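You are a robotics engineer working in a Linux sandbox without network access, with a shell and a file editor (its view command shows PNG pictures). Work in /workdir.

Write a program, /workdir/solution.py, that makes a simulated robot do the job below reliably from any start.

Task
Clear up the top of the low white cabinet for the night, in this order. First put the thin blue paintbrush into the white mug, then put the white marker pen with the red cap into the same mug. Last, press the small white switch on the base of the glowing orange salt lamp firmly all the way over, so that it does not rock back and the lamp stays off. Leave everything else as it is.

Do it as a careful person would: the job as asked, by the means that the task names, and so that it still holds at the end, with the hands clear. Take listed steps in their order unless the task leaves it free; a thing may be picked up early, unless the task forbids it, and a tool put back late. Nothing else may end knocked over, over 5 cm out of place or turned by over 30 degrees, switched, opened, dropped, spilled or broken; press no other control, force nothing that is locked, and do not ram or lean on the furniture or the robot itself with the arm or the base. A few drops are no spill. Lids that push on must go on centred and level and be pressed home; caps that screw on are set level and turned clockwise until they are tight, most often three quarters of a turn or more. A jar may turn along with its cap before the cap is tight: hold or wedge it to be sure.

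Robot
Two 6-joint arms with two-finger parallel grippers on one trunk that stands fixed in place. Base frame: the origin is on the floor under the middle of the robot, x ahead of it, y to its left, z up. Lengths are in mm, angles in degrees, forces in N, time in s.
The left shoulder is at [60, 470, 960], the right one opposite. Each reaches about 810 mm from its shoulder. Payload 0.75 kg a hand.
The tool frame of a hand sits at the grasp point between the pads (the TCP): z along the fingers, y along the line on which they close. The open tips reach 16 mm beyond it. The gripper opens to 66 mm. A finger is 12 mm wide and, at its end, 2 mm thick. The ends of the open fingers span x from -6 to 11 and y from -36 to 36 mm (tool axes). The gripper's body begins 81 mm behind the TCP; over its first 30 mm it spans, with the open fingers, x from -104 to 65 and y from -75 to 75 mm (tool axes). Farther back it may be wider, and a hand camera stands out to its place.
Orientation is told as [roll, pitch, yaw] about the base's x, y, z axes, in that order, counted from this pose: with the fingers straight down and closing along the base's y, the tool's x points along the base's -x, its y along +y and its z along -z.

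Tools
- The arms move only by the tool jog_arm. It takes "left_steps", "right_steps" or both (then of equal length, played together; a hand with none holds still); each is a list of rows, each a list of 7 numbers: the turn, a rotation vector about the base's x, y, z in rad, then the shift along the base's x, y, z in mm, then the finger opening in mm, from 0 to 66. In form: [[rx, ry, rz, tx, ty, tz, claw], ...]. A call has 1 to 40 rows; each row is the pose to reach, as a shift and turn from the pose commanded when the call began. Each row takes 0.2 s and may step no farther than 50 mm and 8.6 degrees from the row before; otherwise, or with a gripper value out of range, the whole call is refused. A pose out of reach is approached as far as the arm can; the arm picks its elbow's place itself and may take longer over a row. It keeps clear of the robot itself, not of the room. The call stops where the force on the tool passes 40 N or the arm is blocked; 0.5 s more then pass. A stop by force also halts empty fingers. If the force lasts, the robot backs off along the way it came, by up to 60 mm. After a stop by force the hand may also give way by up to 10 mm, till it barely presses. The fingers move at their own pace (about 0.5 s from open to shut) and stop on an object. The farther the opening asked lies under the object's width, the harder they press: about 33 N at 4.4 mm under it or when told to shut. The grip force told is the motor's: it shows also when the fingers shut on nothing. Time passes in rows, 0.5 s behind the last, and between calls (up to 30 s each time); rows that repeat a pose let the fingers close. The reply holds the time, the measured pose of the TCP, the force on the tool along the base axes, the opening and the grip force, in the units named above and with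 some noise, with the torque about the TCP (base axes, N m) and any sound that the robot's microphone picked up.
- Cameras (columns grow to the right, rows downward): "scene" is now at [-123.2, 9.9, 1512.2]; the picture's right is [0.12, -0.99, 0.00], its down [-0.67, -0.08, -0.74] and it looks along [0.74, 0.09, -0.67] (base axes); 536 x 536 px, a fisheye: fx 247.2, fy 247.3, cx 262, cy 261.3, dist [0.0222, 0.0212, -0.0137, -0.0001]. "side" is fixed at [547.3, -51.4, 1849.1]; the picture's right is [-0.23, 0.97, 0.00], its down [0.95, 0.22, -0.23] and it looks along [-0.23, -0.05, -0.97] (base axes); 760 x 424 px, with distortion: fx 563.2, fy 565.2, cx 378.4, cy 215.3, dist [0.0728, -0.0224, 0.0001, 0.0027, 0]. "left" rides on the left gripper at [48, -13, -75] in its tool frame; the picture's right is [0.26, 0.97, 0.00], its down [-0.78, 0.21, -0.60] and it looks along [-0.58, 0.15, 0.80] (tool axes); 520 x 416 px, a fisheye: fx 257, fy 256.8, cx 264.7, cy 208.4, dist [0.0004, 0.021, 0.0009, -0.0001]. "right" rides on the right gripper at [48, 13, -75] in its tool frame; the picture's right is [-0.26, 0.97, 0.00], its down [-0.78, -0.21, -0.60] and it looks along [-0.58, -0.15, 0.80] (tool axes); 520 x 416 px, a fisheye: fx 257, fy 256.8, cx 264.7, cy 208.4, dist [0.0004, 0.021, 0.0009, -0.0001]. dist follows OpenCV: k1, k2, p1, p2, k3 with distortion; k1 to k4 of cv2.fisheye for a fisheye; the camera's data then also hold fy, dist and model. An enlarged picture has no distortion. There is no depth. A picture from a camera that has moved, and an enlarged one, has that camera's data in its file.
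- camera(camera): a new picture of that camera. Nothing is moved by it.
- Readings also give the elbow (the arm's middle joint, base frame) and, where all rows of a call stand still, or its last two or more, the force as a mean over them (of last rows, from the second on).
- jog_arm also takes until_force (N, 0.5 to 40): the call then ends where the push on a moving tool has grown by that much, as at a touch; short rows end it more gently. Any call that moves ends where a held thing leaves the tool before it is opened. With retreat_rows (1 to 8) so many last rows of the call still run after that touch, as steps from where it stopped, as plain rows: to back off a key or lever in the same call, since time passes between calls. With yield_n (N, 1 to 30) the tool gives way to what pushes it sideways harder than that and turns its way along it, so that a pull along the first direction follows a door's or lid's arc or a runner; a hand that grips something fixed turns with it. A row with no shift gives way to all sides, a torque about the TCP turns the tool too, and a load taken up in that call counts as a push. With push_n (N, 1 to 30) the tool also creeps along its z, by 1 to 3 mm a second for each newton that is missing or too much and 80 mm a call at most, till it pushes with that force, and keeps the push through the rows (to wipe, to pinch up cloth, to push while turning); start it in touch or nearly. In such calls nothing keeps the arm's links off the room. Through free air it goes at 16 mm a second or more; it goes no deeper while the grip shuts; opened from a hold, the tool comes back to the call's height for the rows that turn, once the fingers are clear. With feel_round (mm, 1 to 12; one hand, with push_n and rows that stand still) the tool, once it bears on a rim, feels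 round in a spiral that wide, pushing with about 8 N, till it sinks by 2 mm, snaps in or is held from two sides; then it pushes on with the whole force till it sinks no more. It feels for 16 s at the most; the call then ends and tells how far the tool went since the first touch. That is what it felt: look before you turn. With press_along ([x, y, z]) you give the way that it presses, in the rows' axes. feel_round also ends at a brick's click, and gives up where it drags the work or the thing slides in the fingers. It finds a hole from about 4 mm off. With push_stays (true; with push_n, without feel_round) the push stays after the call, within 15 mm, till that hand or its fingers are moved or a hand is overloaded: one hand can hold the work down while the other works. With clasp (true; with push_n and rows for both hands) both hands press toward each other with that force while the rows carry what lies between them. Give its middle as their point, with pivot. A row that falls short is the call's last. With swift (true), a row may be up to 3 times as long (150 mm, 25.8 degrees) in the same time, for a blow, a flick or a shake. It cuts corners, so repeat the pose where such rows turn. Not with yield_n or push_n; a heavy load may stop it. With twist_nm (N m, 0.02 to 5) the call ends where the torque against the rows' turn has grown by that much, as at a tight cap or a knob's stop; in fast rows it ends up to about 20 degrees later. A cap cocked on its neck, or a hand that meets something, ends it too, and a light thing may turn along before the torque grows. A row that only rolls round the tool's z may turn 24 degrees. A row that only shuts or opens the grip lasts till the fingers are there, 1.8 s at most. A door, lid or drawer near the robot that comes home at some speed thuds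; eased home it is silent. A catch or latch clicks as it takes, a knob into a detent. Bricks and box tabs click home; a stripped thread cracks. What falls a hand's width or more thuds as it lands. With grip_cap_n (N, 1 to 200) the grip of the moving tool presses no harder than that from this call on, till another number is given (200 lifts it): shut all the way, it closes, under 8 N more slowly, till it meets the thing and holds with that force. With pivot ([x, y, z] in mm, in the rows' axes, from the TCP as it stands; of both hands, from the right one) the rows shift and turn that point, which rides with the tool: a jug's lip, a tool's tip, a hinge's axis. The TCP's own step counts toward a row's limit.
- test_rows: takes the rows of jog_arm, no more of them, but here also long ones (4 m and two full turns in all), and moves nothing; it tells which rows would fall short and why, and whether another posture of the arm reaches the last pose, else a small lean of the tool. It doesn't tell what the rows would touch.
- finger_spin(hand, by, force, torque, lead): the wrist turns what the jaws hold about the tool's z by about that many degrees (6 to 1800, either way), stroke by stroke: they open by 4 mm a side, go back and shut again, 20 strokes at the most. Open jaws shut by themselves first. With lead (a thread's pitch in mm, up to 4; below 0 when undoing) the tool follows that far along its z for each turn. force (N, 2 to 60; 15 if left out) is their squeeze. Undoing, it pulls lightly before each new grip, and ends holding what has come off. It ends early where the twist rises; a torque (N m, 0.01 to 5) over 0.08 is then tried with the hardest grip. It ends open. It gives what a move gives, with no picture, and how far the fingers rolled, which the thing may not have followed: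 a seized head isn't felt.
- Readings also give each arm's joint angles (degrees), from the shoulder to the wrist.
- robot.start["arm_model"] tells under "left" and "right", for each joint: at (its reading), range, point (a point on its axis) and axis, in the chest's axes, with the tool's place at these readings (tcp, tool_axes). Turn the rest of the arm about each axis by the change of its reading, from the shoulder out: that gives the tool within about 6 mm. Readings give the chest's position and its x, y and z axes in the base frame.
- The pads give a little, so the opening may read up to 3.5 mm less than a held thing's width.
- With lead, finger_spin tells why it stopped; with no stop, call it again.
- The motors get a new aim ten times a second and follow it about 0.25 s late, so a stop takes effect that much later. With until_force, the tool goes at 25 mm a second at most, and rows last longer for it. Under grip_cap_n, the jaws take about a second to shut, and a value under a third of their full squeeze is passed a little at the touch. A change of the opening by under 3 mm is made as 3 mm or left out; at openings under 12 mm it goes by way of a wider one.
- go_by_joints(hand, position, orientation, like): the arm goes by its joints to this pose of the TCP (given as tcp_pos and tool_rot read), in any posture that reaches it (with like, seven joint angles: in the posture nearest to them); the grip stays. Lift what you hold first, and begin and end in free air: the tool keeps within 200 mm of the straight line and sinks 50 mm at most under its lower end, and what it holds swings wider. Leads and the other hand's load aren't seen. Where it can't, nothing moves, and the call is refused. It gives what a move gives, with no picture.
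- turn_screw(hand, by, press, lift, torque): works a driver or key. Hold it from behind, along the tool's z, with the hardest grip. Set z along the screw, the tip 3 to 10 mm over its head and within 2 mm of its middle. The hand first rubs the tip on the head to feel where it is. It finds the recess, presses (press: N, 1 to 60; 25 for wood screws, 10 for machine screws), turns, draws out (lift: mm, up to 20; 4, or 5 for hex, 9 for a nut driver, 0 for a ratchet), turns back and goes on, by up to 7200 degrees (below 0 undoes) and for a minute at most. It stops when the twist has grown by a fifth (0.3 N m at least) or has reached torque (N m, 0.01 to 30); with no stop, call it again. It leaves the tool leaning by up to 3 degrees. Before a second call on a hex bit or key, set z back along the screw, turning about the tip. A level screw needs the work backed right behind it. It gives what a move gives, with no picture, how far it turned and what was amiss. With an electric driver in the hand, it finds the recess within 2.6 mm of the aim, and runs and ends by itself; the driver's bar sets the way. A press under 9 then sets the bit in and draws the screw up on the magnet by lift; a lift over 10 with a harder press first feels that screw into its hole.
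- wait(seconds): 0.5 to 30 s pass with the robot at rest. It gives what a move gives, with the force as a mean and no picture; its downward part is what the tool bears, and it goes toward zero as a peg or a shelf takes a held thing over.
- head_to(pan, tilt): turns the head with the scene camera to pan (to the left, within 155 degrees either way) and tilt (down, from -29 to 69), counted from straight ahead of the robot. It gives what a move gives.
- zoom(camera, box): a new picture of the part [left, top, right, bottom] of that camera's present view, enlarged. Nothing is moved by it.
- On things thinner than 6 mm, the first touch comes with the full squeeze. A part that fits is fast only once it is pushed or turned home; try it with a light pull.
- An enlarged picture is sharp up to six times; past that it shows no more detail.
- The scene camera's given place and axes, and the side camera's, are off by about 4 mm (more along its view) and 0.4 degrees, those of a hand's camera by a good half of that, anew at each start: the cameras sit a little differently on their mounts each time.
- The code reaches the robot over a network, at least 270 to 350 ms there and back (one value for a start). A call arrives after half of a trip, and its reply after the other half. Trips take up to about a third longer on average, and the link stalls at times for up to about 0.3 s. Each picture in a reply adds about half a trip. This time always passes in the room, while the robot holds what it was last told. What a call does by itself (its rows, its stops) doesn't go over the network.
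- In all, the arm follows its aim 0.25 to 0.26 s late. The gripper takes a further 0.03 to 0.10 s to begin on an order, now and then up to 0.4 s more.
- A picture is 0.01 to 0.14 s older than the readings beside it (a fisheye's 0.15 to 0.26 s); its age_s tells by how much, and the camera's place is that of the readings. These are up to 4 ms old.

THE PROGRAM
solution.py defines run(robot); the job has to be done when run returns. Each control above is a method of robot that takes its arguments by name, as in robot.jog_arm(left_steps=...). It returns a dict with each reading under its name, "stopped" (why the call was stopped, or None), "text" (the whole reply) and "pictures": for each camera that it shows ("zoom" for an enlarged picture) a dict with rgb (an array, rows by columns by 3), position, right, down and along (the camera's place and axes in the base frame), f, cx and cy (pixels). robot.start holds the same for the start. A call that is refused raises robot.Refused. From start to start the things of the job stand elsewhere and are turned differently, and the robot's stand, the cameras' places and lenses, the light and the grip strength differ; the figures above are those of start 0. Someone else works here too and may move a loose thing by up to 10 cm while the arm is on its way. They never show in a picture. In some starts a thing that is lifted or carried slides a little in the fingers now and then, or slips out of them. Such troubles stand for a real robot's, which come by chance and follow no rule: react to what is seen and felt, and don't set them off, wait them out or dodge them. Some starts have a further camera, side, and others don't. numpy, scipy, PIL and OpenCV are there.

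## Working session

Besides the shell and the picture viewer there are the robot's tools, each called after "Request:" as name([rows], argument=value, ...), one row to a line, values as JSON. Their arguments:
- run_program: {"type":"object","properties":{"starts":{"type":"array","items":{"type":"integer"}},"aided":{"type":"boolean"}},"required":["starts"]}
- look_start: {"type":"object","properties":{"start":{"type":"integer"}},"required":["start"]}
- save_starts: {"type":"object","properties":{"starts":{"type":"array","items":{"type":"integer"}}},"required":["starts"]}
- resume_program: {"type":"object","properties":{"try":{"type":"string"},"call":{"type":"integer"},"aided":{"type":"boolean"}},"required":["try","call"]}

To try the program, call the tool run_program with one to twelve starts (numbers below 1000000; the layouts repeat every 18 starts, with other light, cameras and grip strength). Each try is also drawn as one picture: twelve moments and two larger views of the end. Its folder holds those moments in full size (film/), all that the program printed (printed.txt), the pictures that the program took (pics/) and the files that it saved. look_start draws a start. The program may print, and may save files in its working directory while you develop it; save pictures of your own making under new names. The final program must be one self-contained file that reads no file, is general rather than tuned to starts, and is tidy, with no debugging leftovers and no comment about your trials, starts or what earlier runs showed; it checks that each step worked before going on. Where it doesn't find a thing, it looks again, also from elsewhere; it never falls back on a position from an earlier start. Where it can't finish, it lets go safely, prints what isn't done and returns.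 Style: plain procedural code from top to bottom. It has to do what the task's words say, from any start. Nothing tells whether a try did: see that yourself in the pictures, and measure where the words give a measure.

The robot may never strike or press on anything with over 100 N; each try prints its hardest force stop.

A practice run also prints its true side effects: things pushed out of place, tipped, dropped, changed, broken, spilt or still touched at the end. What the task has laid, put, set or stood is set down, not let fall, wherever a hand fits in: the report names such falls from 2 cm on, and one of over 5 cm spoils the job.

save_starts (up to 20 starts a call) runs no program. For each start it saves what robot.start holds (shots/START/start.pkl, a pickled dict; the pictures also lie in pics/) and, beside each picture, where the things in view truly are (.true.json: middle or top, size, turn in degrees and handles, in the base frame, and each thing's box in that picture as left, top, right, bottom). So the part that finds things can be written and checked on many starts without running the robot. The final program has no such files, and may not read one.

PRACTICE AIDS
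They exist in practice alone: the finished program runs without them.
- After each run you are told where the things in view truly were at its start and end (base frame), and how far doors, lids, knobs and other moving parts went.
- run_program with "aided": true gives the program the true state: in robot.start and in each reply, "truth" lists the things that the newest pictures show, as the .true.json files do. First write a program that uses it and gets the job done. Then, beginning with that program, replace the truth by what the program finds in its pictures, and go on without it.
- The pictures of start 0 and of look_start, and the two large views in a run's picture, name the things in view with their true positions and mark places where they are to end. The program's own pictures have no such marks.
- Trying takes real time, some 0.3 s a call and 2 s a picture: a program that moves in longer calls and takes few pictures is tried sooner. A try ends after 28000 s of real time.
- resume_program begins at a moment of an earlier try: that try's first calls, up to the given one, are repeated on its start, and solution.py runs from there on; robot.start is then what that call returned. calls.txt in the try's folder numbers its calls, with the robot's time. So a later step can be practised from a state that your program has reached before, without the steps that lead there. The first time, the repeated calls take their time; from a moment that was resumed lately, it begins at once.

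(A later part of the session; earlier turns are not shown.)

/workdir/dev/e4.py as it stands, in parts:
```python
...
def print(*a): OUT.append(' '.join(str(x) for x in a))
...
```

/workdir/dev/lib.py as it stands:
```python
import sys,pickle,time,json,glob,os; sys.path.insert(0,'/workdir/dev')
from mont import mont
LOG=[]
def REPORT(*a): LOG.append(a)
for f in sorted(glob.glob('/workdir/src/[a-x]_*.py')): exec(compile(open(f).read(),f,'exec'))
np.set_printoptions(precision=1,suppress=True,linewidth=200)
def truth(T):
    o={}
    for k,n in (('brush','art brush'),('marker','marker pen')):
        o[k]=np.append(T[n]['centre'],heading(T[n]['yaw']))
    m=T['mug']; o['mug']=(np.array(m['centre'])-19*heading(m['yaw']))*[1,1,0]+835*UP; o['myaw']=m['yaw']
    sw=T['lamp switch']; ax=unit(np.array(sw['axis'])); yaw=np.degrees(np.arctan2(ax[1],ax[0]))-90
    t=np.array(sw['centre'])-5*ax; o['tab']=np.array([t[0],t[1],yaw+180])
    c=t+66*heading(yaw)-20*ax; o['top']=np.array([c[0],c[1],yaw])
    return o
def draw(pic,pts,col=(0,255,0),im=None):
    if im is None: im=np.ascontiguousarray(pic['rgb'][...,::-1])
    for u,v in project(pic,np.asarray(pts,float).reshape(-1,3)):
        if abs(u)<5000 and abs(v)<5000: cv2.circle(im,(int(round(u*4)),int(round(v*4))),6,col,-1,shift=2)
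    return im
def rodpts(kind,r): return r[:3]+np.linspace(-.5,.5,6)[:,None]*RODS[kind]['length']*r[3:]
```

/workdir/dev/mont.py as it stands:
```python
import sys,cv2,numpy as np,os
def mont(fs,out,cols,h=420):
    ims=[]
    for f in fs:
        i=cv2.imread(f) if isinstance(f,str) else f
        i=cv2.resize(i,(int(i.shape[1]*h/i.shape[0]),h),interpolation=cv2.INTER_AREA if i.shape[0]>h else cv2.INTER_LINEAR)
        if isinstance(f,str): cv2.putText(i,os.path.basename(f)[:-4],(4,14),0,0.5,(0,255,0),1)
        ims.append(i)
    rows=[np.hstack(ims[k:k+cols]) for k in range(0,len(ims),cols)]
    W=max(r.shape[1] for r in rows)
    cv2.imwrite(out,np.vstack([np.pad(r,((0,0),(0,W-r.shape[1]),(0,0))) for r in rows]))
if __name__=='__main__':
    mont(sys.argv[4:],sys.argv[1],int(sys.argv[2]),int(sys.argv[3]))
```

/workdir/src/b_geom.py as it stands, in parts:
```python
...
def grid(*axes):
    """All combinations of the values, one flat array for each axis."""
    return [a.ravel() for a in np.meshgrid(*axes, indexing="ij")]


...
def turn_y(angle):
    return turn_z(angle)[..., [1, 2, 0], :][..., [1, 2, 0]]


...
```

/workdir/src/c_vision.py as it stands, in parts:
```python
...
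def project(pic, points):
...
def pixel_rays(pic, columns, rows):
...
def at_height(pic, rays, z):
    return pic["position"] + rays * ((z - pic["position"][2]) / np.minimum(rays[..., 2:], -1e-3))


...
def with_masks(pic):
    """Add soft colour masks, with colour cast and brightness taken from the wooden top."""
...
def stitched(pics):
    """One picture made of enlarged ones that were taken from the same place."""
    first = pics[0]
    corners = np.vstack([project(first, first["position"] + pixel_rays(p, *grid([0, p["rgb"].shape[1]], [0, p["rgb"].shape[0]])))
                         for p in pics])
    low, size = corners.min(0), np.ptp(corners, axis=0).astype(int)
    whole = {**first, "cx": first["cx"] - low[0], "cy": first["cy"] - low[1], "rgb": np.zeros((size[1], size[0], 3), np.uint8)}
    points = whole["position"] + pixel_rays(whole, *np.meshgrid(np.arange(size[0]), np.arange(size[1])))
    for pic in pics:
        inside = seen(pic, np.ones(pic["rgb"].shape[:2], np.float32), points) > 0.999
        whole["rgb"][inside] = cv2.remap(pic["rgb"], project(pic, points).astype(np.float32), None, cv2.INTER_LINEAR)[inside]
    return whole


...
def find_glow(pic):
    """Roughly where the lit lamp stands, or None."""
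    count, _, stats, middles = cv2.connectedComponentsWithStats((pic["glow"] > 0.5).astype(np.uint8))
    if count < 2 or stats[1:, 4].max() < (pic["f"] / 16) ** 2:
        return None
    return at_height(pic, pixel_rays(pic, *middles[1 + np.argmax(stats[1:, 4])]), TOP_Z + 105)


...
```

```bash
cd /workdir; cat > dev/t2.py <<'E'
exec(open('/workdir/dev/lib.py').read())
ims=[]
for s in (14,9,0,13):
    T,pics=pickle.load(open(f'data/survey{s}.pkl','rb')); tr=truth(T)
    raw=with_masks(pics[0]); lamp=find_glow(raw)
    pic=with_masks(stitched(pics[1:4]))
    print(s,lamp,find_glow(pic),tr['tab'],T['lamp switch'],[(k,v['centre']) for k,v in T.items()])
    im=draw(pic,[find_glow(pic),[*tr['tab'][:2],765]])
    ims.append(im)
mont(ims,'v/a.png',2,480)
E
python3 dev/t2.py
```

```text
14 [546.7  26.3 845. ] [646.6  23.7 845. ] [470.  20. 180.] {'name': 'lamp switch', 'centre': [470.0, 25.0, 764.0], 'handles': [[470.0, 25.0, 765.0]], 'moves': 'slides', 'axis': [0.0, 1.0, 0.0], 'now': 5.0, 'shut_open': [-5.0, 5.0]} [('art brush', [430.0, 298.0, 745.0]), ('mug', [464.0, -328.0, 787.0]), ('marker pen', [453.0, -121.0, 749.0]), ('lamp switch', [470.0, 25.0, 764.0]), ('salt lamp', [538.0, 20.0, 840.0]), ('lid', [640.0, -260.0, 950.0])]
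9 [506.8 190.6 845. ] [504.5 188.  845. ] [459.5 134.5 225. ] {'name': 'lamp switch', 'centre': [456.0, 138.0, 764.0], 'handles': [[456.0, 138.0, 765.0]], 'moves': 'slides', 'axis': [-0.71, 0.71, 0.0], 'now': 5.0, 'shut_open': [-5.0, 5.0]} [('art brush', [272.0, 185.0, 745.0]), ('mug', [732.0, -167.0, 787.0]), ('marker pen', [561.0, -1.0, 749.0]), ('lamp switch', [456.0, 138.0, 764.0]), ('salt lamp', [508.0, 183.0, 840.0]), ('salt lamp cord', [449.0, 390.0, 755.0]), ('salt lamp plug', [479.0, 494.0, 860.0])]
0 [533.3  25.  845. ] [531.2  22.3 845. ] [470.  20. 180.] {'name': 'lamp switch', 'centre': [470.0, 25.0, 764.0], 'handles': [[470.0, 25.0, 765.0]], 'moves': 'slides', 'axis': [0.0, 1.0, 0.0], 'now': 5.0, 'shut_open': [-5.0, 5.0]} [('art brush', [488.0, 260.0, 745.0]), ('mug', [460.0, -401.0, 787.0]), ('marker pen', [454.0, -117.0, 749.0]), ('lamp switch', [470.0, 25.0, 764.0]), ('salt lamp', [539.0, 20.0, 840.0]), ('salt lamp cord', [643.0, 209.0, 755.0]), ('lid', [640.0, -260.0, 950.0]), ('salt lamp plug', [738.0, 260.0, 860.0])]
13 [ 591.9 -228.8  845. ] [ 590.7 -229.9  845. ] [ 520. -230.  180.] {'name': 'lamp switch', 'centre': [520.0, -225.0, 764.0], 'handles': [[520.0, -225.0, 765.0]], 'moves': 'slides', 'axis': [0.0, 1.0, 0.0], 'now': 5.0, 'shut_open': [-5.0, 5.0]} [('art brush', [486.0, -13.0, 745.0]), ('mug', [521.0, -590.0, 787.0]), ('marker pen', [542.0, -466.0, 749.0]), ('lamp switch', [520.0, -225.0, 764.0]), ('salt lamp', [589.0, -230.0, 840.0])]
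```

View /workdir/v/a.png

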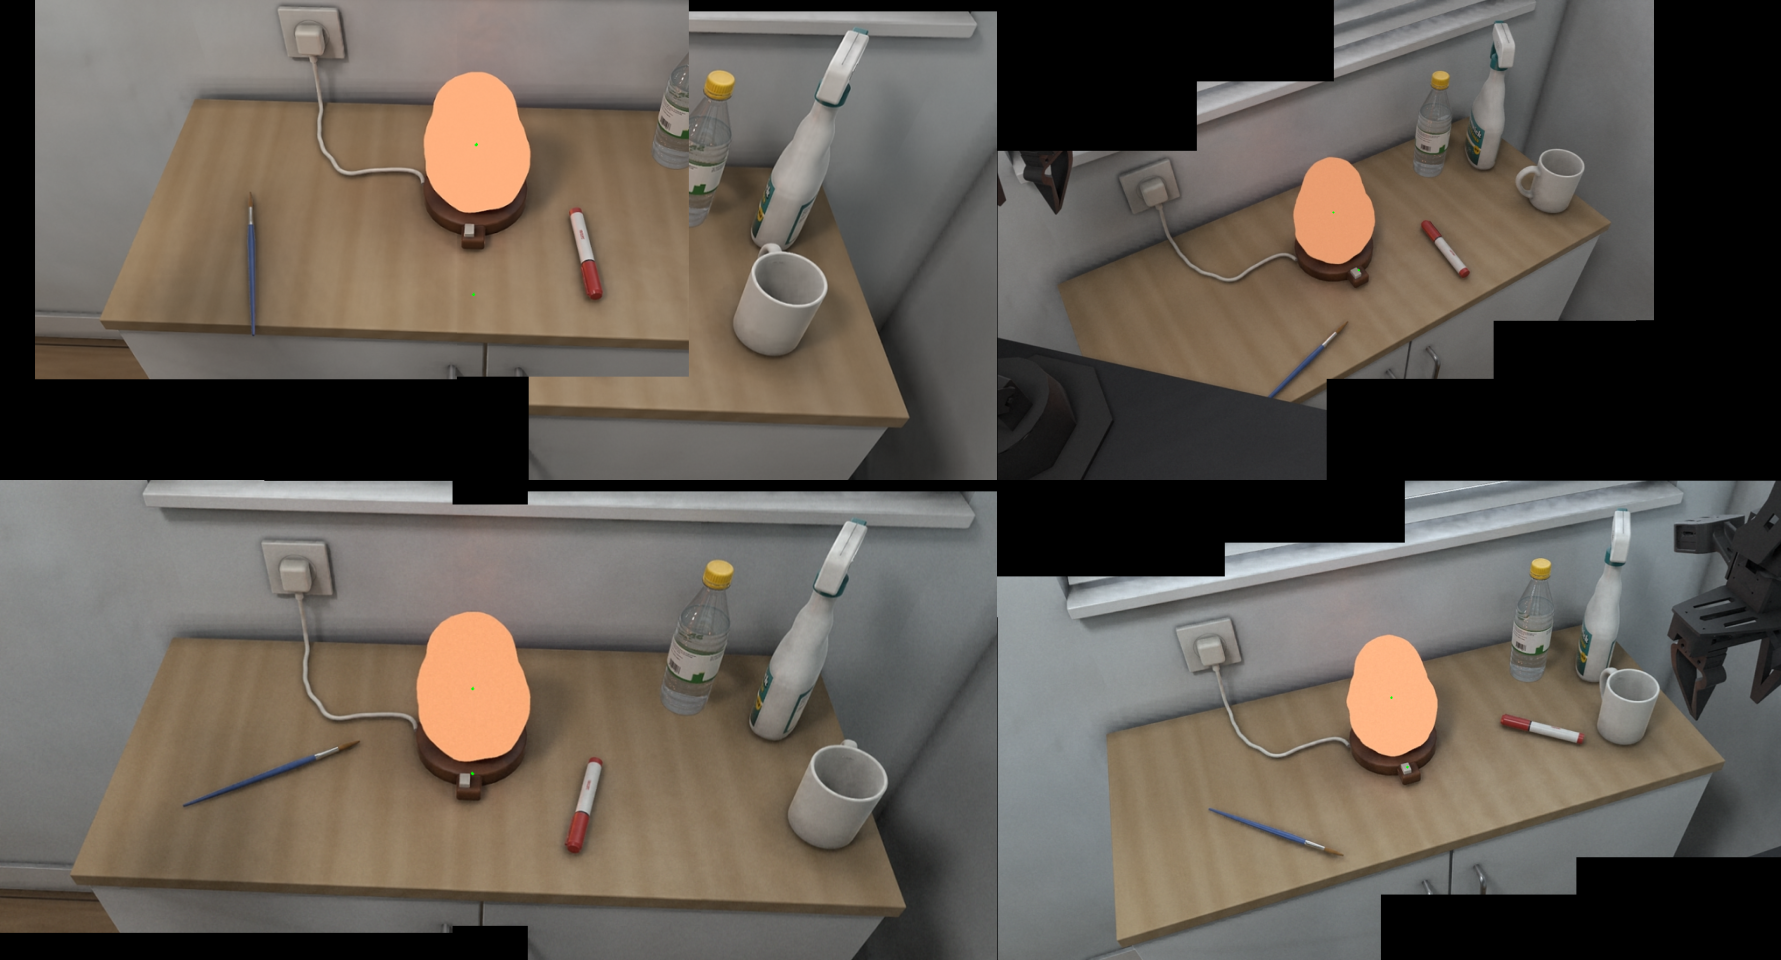

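```bash
cd /workdir; cat > dev/t2.py <<'E'
exec(open('/workdir/dev/lib.py').read())
np.set_printoptions(precision=3)
for s in (14,0):
    T,pics=pickle.load(open(f'data/survey{s}.pkl','rb')); tr=truth(T)
    for p in pics: print({k:(v if k!='rgb' else v.shape) for k,v in p.items()})
T,pics=pickle.load(open(f'data/survey14.pkl','rb')); tr=truth(T)
mont([draw(p,[[*tr['tab'][:2],765],tr['mug'],tr['marker'][:3],tr['brush'][:3]]) for p in pics],'v/a.png',5,360)
E
python3 dev/t2.py; cat dev/e3.py; cat runs/007_start14/calls.txt
```

```text
{'position': array([-127.3,    3.3, 1504. ]), 'right': array([ 0.043, -0.999,  0.   ]), 'down': array([-0.742, -0.032, -0.67 ]), 'along': array([ 0.669,  0.029, -0.742]), 'f': 247.2, 'cx': 262.0, 'cy': 261.3, 'fy': 247.3, 'dist': array([ 0.022,  0.021, -0.014, -0.   ]), 'model': 'fisheye', 'age_s': 0.177, 'rgb': (536, 536, 3)}
{'position': array([-127.4,    3.3, 1504. ]), 'right': array([ 0.043, -0.999,  0.   ]), 'down': array([-0.742, -0.032, -0.67 ]), 'along': array([ 0.669,  0.029, -0.742]), 'f': 918.4, 'cx': -71.0, 'cy': 273.4, 'age_s': 0.168, 'rgb': (536, 536, 3)}
{'position': array([-127.3,    3.3, 1504. ]), 'right': array([ 0.043, -0.999,  0.   ]), 'down': array([-0.742, -0.032, -0.67 ]), 'along': array([ 0.669,  0.029, -0.742]), 'f': 1022.2, 'cx': 236.2, 'cy': 282.7, 'age_s': 0.172, 'rgb': (536, 536, 3)}
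{'position': array([-127.3,    3.3, 1504. ]), 'right': array([ 0.043, -0.999,  0.   ]), 'down': array([-0.742, -0.032, -0.67 ]), 'along': array([ 0.669,  0.029, -0.742]), 'f': 951.7, 'cx': 551.4, 'cy': 296.3, 'age_s': 0.189, 'rgb': (536, 536, 3)}
{'position': array([-127.3,    3.3, 1504. ]), 'right': array([ 0.043, -0.999,  0.   ]), 'down': array([-0.742, -0.032, -0.67 ]), 'along': array([ 0.669,  0.029, -0.742]), 'f': 1620.0, 'cx': 267.8, 'cy': 181.8, 'age_s': 0.196, 'rgb': (536, 536, 3)}
{'position': array([-127.4,    3.3, 1503.9]), 'right': array([ 0.04 , -0.999,  0.   ]), 'down': array([-0.743, -0.03 , -0.669]), 'along': array([ 0.669,  0.027, -0.743]), 'f': 247.2, 'cx': 262.0, 'cy': 261.3, 'fy': 247.3, 'dist': array([ 0.022,  0.021, -0.014, -0.   ]), 'model': 'fisheye', 'age_s': 0.178, 'rgb': (536, 536, 3)}
{'position': array([-127.4,    3.3, 1503.9]), 'right': array([ 0.04 , -0.999,  0.   ]), 'down': array([-0.743, -0.03 , -0.669]), 'along': array([ 0.669,  0.027, -0.743]), 'f': 918.4, 'cx': -71.0, 'cy': 273.4, 'age_s': 0.186, 'rgb': (536, 536, 3)}
{'position': array([-127.4,    3.3, 1503.9]), 'right': array([ 0.04 , -0.999,  0.   ]), 'down': array([-0.743, -0.03 , -0.669]), 'along': array([ 0.669,  0.027, -0.743]), 'f': 1022.2, 'cx': 236.5, 'cy': 287.4, 'age_s': 0.161, 'rgb': (536, 536, 3)}
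{'position': array([-127.4,    3.3, 1503.9]), 'right': array([ 0.04 , -0.999,  0.   ]), 'down': array([-0.743, -0.03 , -0.669]), 'along': array([ 0.669,  0.027, -0.743]), 'f': 951.7, 'cx': 551.4, 'cy': 296.3, 'age_s': 0.179, 'rgb': (536, 536, 3)}
{'position': array([-127.4,    3.3, 1503.9]), 'right': array([ 0.04 , -0.999,  0.   ]), 'down': array([-0.743, -0.03 , -0.669]), 'along': array([ 0.669,  0.027, -0.743]), 'f': 1620.0, 'cx': 267.8, 'cy': 181.8, 'age_s': 0.167, 'rgb': (536, 536, 3)}
def run(robot):
    init(robot)
    for h in SIGN: goq(robot, h, ik(h, np.array([220, -450*SIGN[h], 1090.]), E()))
    T = {t['name']: t for t in robot.start['truth']}
    sw = np.array(T['lamp switch']['centre']); ax = np.array(T['lamp switch']['axis'])
    robot.head_to(pan=float(np.degrees(np.arctan2(sw[1], sw[0]+130))), tilt=48)
    r = robot.camera(camera='scene'); sc = r['pictures']['scene']
    T.update({t['name']: t for t in r['truth']})
    fw = np.array([ax[1], -ax[0], 0])
    pics = [sc]
    for y in (-300, 0, 300):
        pics.append(zoom_at(robot, 'scene', sc, sw + (y-25)*ax + 70*fw + [0,0,20], 62))
    pics.append(zoom_at(robot, 'scene', sc, sw, 40))
    pickle.dump((T, pics), open('log.pkl', 'wb'))
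1 7.5 s jog_arm
2 14.6 s jog_arm
3 15.9 s head_to
4 16.3 s camera
5 16.8 s zoom
6 17.2 s zoom
7 17.7 s zoom
8 18.1 s zoom
```

View /workdir/v/a.png

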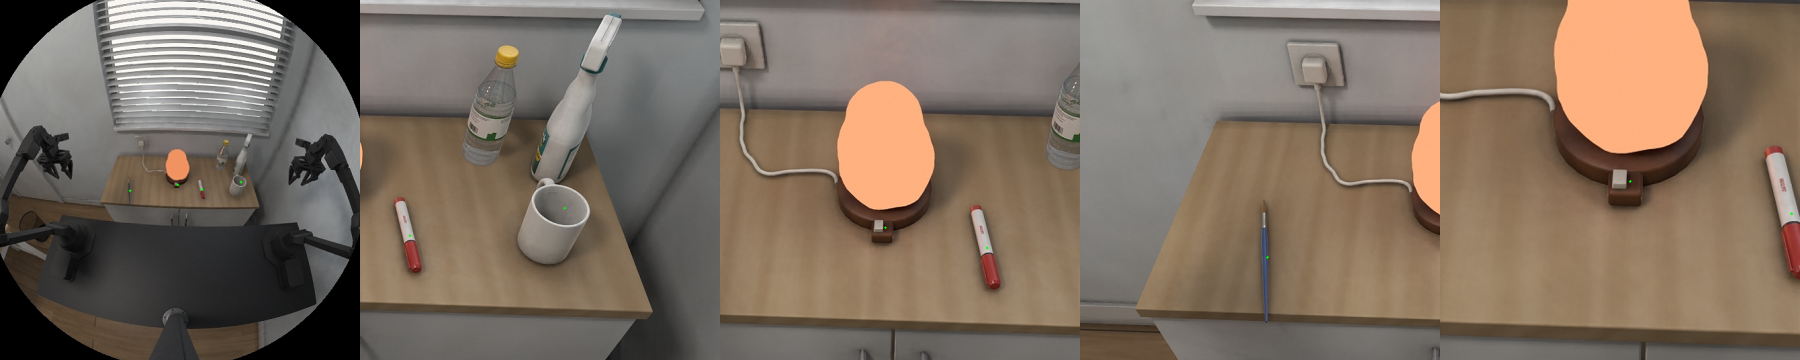

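```bash
cd /workdir; python3 - <<'E'
s=open('src/c_vision.py').read()
s=s.replace('project(first, first["position"] + pixel_rays(p, *grid([0, p["rgb"].shape[1]], [0, p["rgb"].shape[0]])))','project(first, first["position"] + 1000 * pixel_rays(p, *grid([0, p["rgb"].shape[1]], [0, p["rgb"].shape[0]])))')
s=s.replace('points = whole["position"] + pixel_rays(whole','points = whole["position"] + 1000 * pixel_rays(whole')
open('src/c_vision.py','w').write(s)
E
cat > dev/t2.py <<'E'
exec(open('/workdir/dev/lib.py').read())
for s in range(18):
    T,pics=pickle.load(open(f'data/survey{s}.pkl','rb')); tr=truth(T)
    print(s,'tab',tr['tab'],'b',tr['brush'][:2],round(np.degrees(np.arctan2(tr['brush'][4],tr['brush'][3]))),'m',tr['marker'][:2],round(np.degrees(np.arctan2(tr['marker'][4],tr['marker'][3]))),'mug',tr['mug'][:2],round(tr['myaw']),[ (k,v['centre']) for k,v in T.items() if k not in ('art brush','mug','marker pen','lamp switch','salt lamp','salt lamp cord','salt lamp plug')])
T,pics=pickle.load(open(f'data/survey0.pkl','rb'))
cv2.imwrite('v/a.png',cv2.resize(pics[0]['rgb'][...,::-1],None,fx=2,fy=2,interpolation=cv2.INTER_CUBIC))
E
python3 dev/t2.py
```

```text
0 tab [470.  20. 180.] b [488. 260.] -61 m [ 454. -117.] 166 mug [ 442.4 -393.9] -22 [('lid', [640.0, -260.0, 950.0])]
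1 tab [570.  20. 180.] b [468. 324.] -105 m [524. -43.] 99 mug [ 608.9 -197.3] 147 [('lid', [740.0, -260.0, 950.0])]
2 tab [570.  20. 180.] b [611. 215.] 83 m [514. -98.] -10 mug [ 591.8 -232.3] 74 [('lid', [740.0, -260.0, 950.0]), ('water bottle', [740.0, -260.0, 846.0]), ('spray bottle', [720.0, -380.0, 875.0]), ('spray bottle trigger', [752.0, -398.0, 965.0])]
3 tab [420. -30. 180.] b [324. 152.] 97 m [ 381. -214.] 17 mug [ 361.4 -370.3] -156 [('lid', [590.0, -310.0, 950.0]), ('spray bottle', [570.0, -430.0, 875.0]), ('water bottle', [590.0, -310.0, 846.0])]
4 tab [520.  20. 180.] b [484. 288.] 14 m [475. -98.] 176 mug [ 416.1 -319.5] -20 [('lid', [690.0, -260.0, 950.0]), ('water bottle', [690.0, -260.0, 846.0])]
5 tab [570.  20. 180.] b [513. 300.] -93 m [ 522. -222.] 108 mug [ 564.  -412.8] 129 [('lid', [740.0, -260.0, 950.0])]
6 tab [420. -30. 180.] b [396. 272.] 71 m [ 396. -188.] -145 mug [ 358.7 -423.2] -159 [('lid', [590.0, -310.0, 950.0]), ('water bottle', [590.0, -310.0, 846.0]), ('spray bottle', [570.0, -430.0, 875.0])]
7 tab [470.  20. 180.] b [417. 309.] -119 m [ 428. -182.] -47 mug [ 427.5 -366.1] -70 [('lid', [640.0, -260.0, 950.0]), ('water bottle', [640.0, -260.0, 846.0]), ('spray bottle trigger', [652.0, -398.0, 965.0]), ('spray bottle', [620.0, -380.0, 875.0])]
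8 tab [570.  20. 180.] b [545. 277.] -48 m [ 476. -165.] 75 mug [ 624.  -152.7] 142 [('lid', [740.0, -260.0, 950.0])]
9 tab [459.5 134.5 225. ] b [272. 185.] -28 m [561.  -1.] 39 mug [ 737.2 -185.3] 106 []
10 tab [420. -30. 180.] b [372. 278.] 145 m [ 340. -141.] 91 mug [ 434.8 -230.4] 37 [('lid', [590.0, -310.0, 950.0]), ('water bottle', [590.0, -310.0, 846.0]), ('spray bottle trigger', [602.0, -448.0, 965.0]), ('spray bottle', [570.0, -430.0, 875.0])]
11 tab [570.  20. 180.] b [517. 309.] 146 m [ 484. -130.] -106 mug [ 531.8 -394. ] 171 [('lid', [740.0, -260.0, 950.0])]
12 tab [420. -30. 180.] b [383. 161.] 155 m [ 404. -161.] -11 mug [ 377.5 -296.1] -70 [('lid', [590.0, -310.0, 950.0]), ('water bottle', [590.0, -310.0, 846.0]), ('spray bottle', [570.0, -430.0, 875.0])]
13 tab [ 520. -230.  180.] b [486. -13.] -133 m [ 542. -466.] 50 mug [ 502.  -590.3] 1 []
14 tab [470.  20. 180.] b [430. 298.] 14 m [ 453. -121.] -173 mug [ 445. -328.] 0 [('lid', [640.0, -260.0, 950.0])]
15 tab [520. -30. 180.] b [450. 109.] -82 m [ 408. -165.] 86 mug [ 588.1 -259.7] 138 [('lid', [690.0, -310.0, 950.0]), ('water bottle', [690.0, -310.0, 846.0]), ('spray bottle', [670.0, -430.0, 875.0])]
16 tab [570. -30. 180.] b [541. 268.] -82 m [ 579. -163.] -179 mug [ 492.3 -404.9] 85 []
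17 tab [470.  20. 180.] b [420.  53.] 96 m [ 521. -176.] -12 mug [ 445.  -380.8] 51 [('lid', [640.0, -260.0, 950.0]), ('spray bottle trigger', [652.0, -398.0, 965.0]), ('spray bottle', [620.0, -380.0, 875.0]), ('water bottle', [640.0, -260.0, 846.0])]
```

View /workdir/v/a.png

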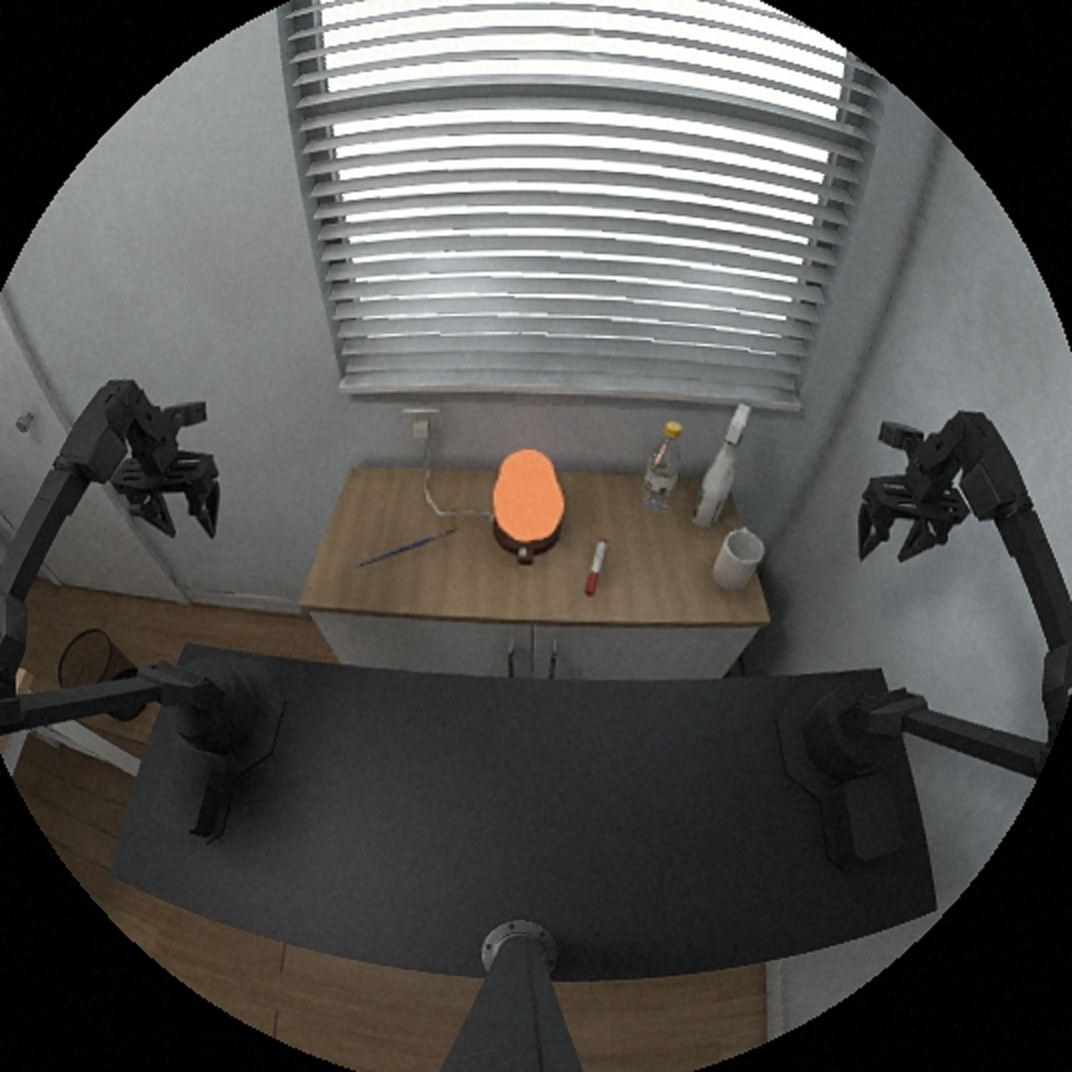

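```bash
cd /workdir
cat > dev/t2.py <<'E'
exec(open('/workdir/dev/lib.py').read())
T,pics=pickle.load(open(f'data/survey0.pkl','rb')); p=pics[0]
for name,(u,v) in dict(fl=(185,645),fr=(881,668),mid=(530,680),bl=(112,875),br=(935,910),baseL=(215,715),baseR=(840,735)).items():
    print(name,at_height(p,pixel_rays(p,np.array(u/2-.25),np.array(v/2-.25)),833.))
for name,(u,v) in dict(sillL=(341,392),sillR=(800,411),sillLt=(341,384)).items():
    r=pixel_rays(p,np.array(u/2-.25),np.array(v/2-.25))
    print(name,[p['position']+r*(x-p['position'][0])/r[0] for x in (690,720,750)])
print(turn_y(np.array(30.)))
E
python3 dev/t2.py
```

```text
fl [169.2 602.8 833. ]
fr [ 169.7 -590.9  833. ]
mid [169.5   7.3 833. ]
bl [-238.   601.1  833. ]
br [-242.3 -587.6  833. ]
baseL [ 57.9 490.  833. ]
baseR [  62.6 -468.9  833. ]
sillL [array([690. , 412.4, 979.6]), array([720. , 427.4, 960.3]), array([750. , 442.4, 941.1])]
sillR [array([ 690. , -545. ,  974.4]), array([ 720. , -565.2,  955. ]), array([ 750. , -585.3,  935.5])]
sillLt [array([690. , 407.7, 999. ]), array([720. , 422.6, 980.4]), array([750. , 437.4, 961.9])]
[[ 0.9  0.   0.5]
 [ 0.   1.   0. ]
 [-0.5  0.   0.9]]
```

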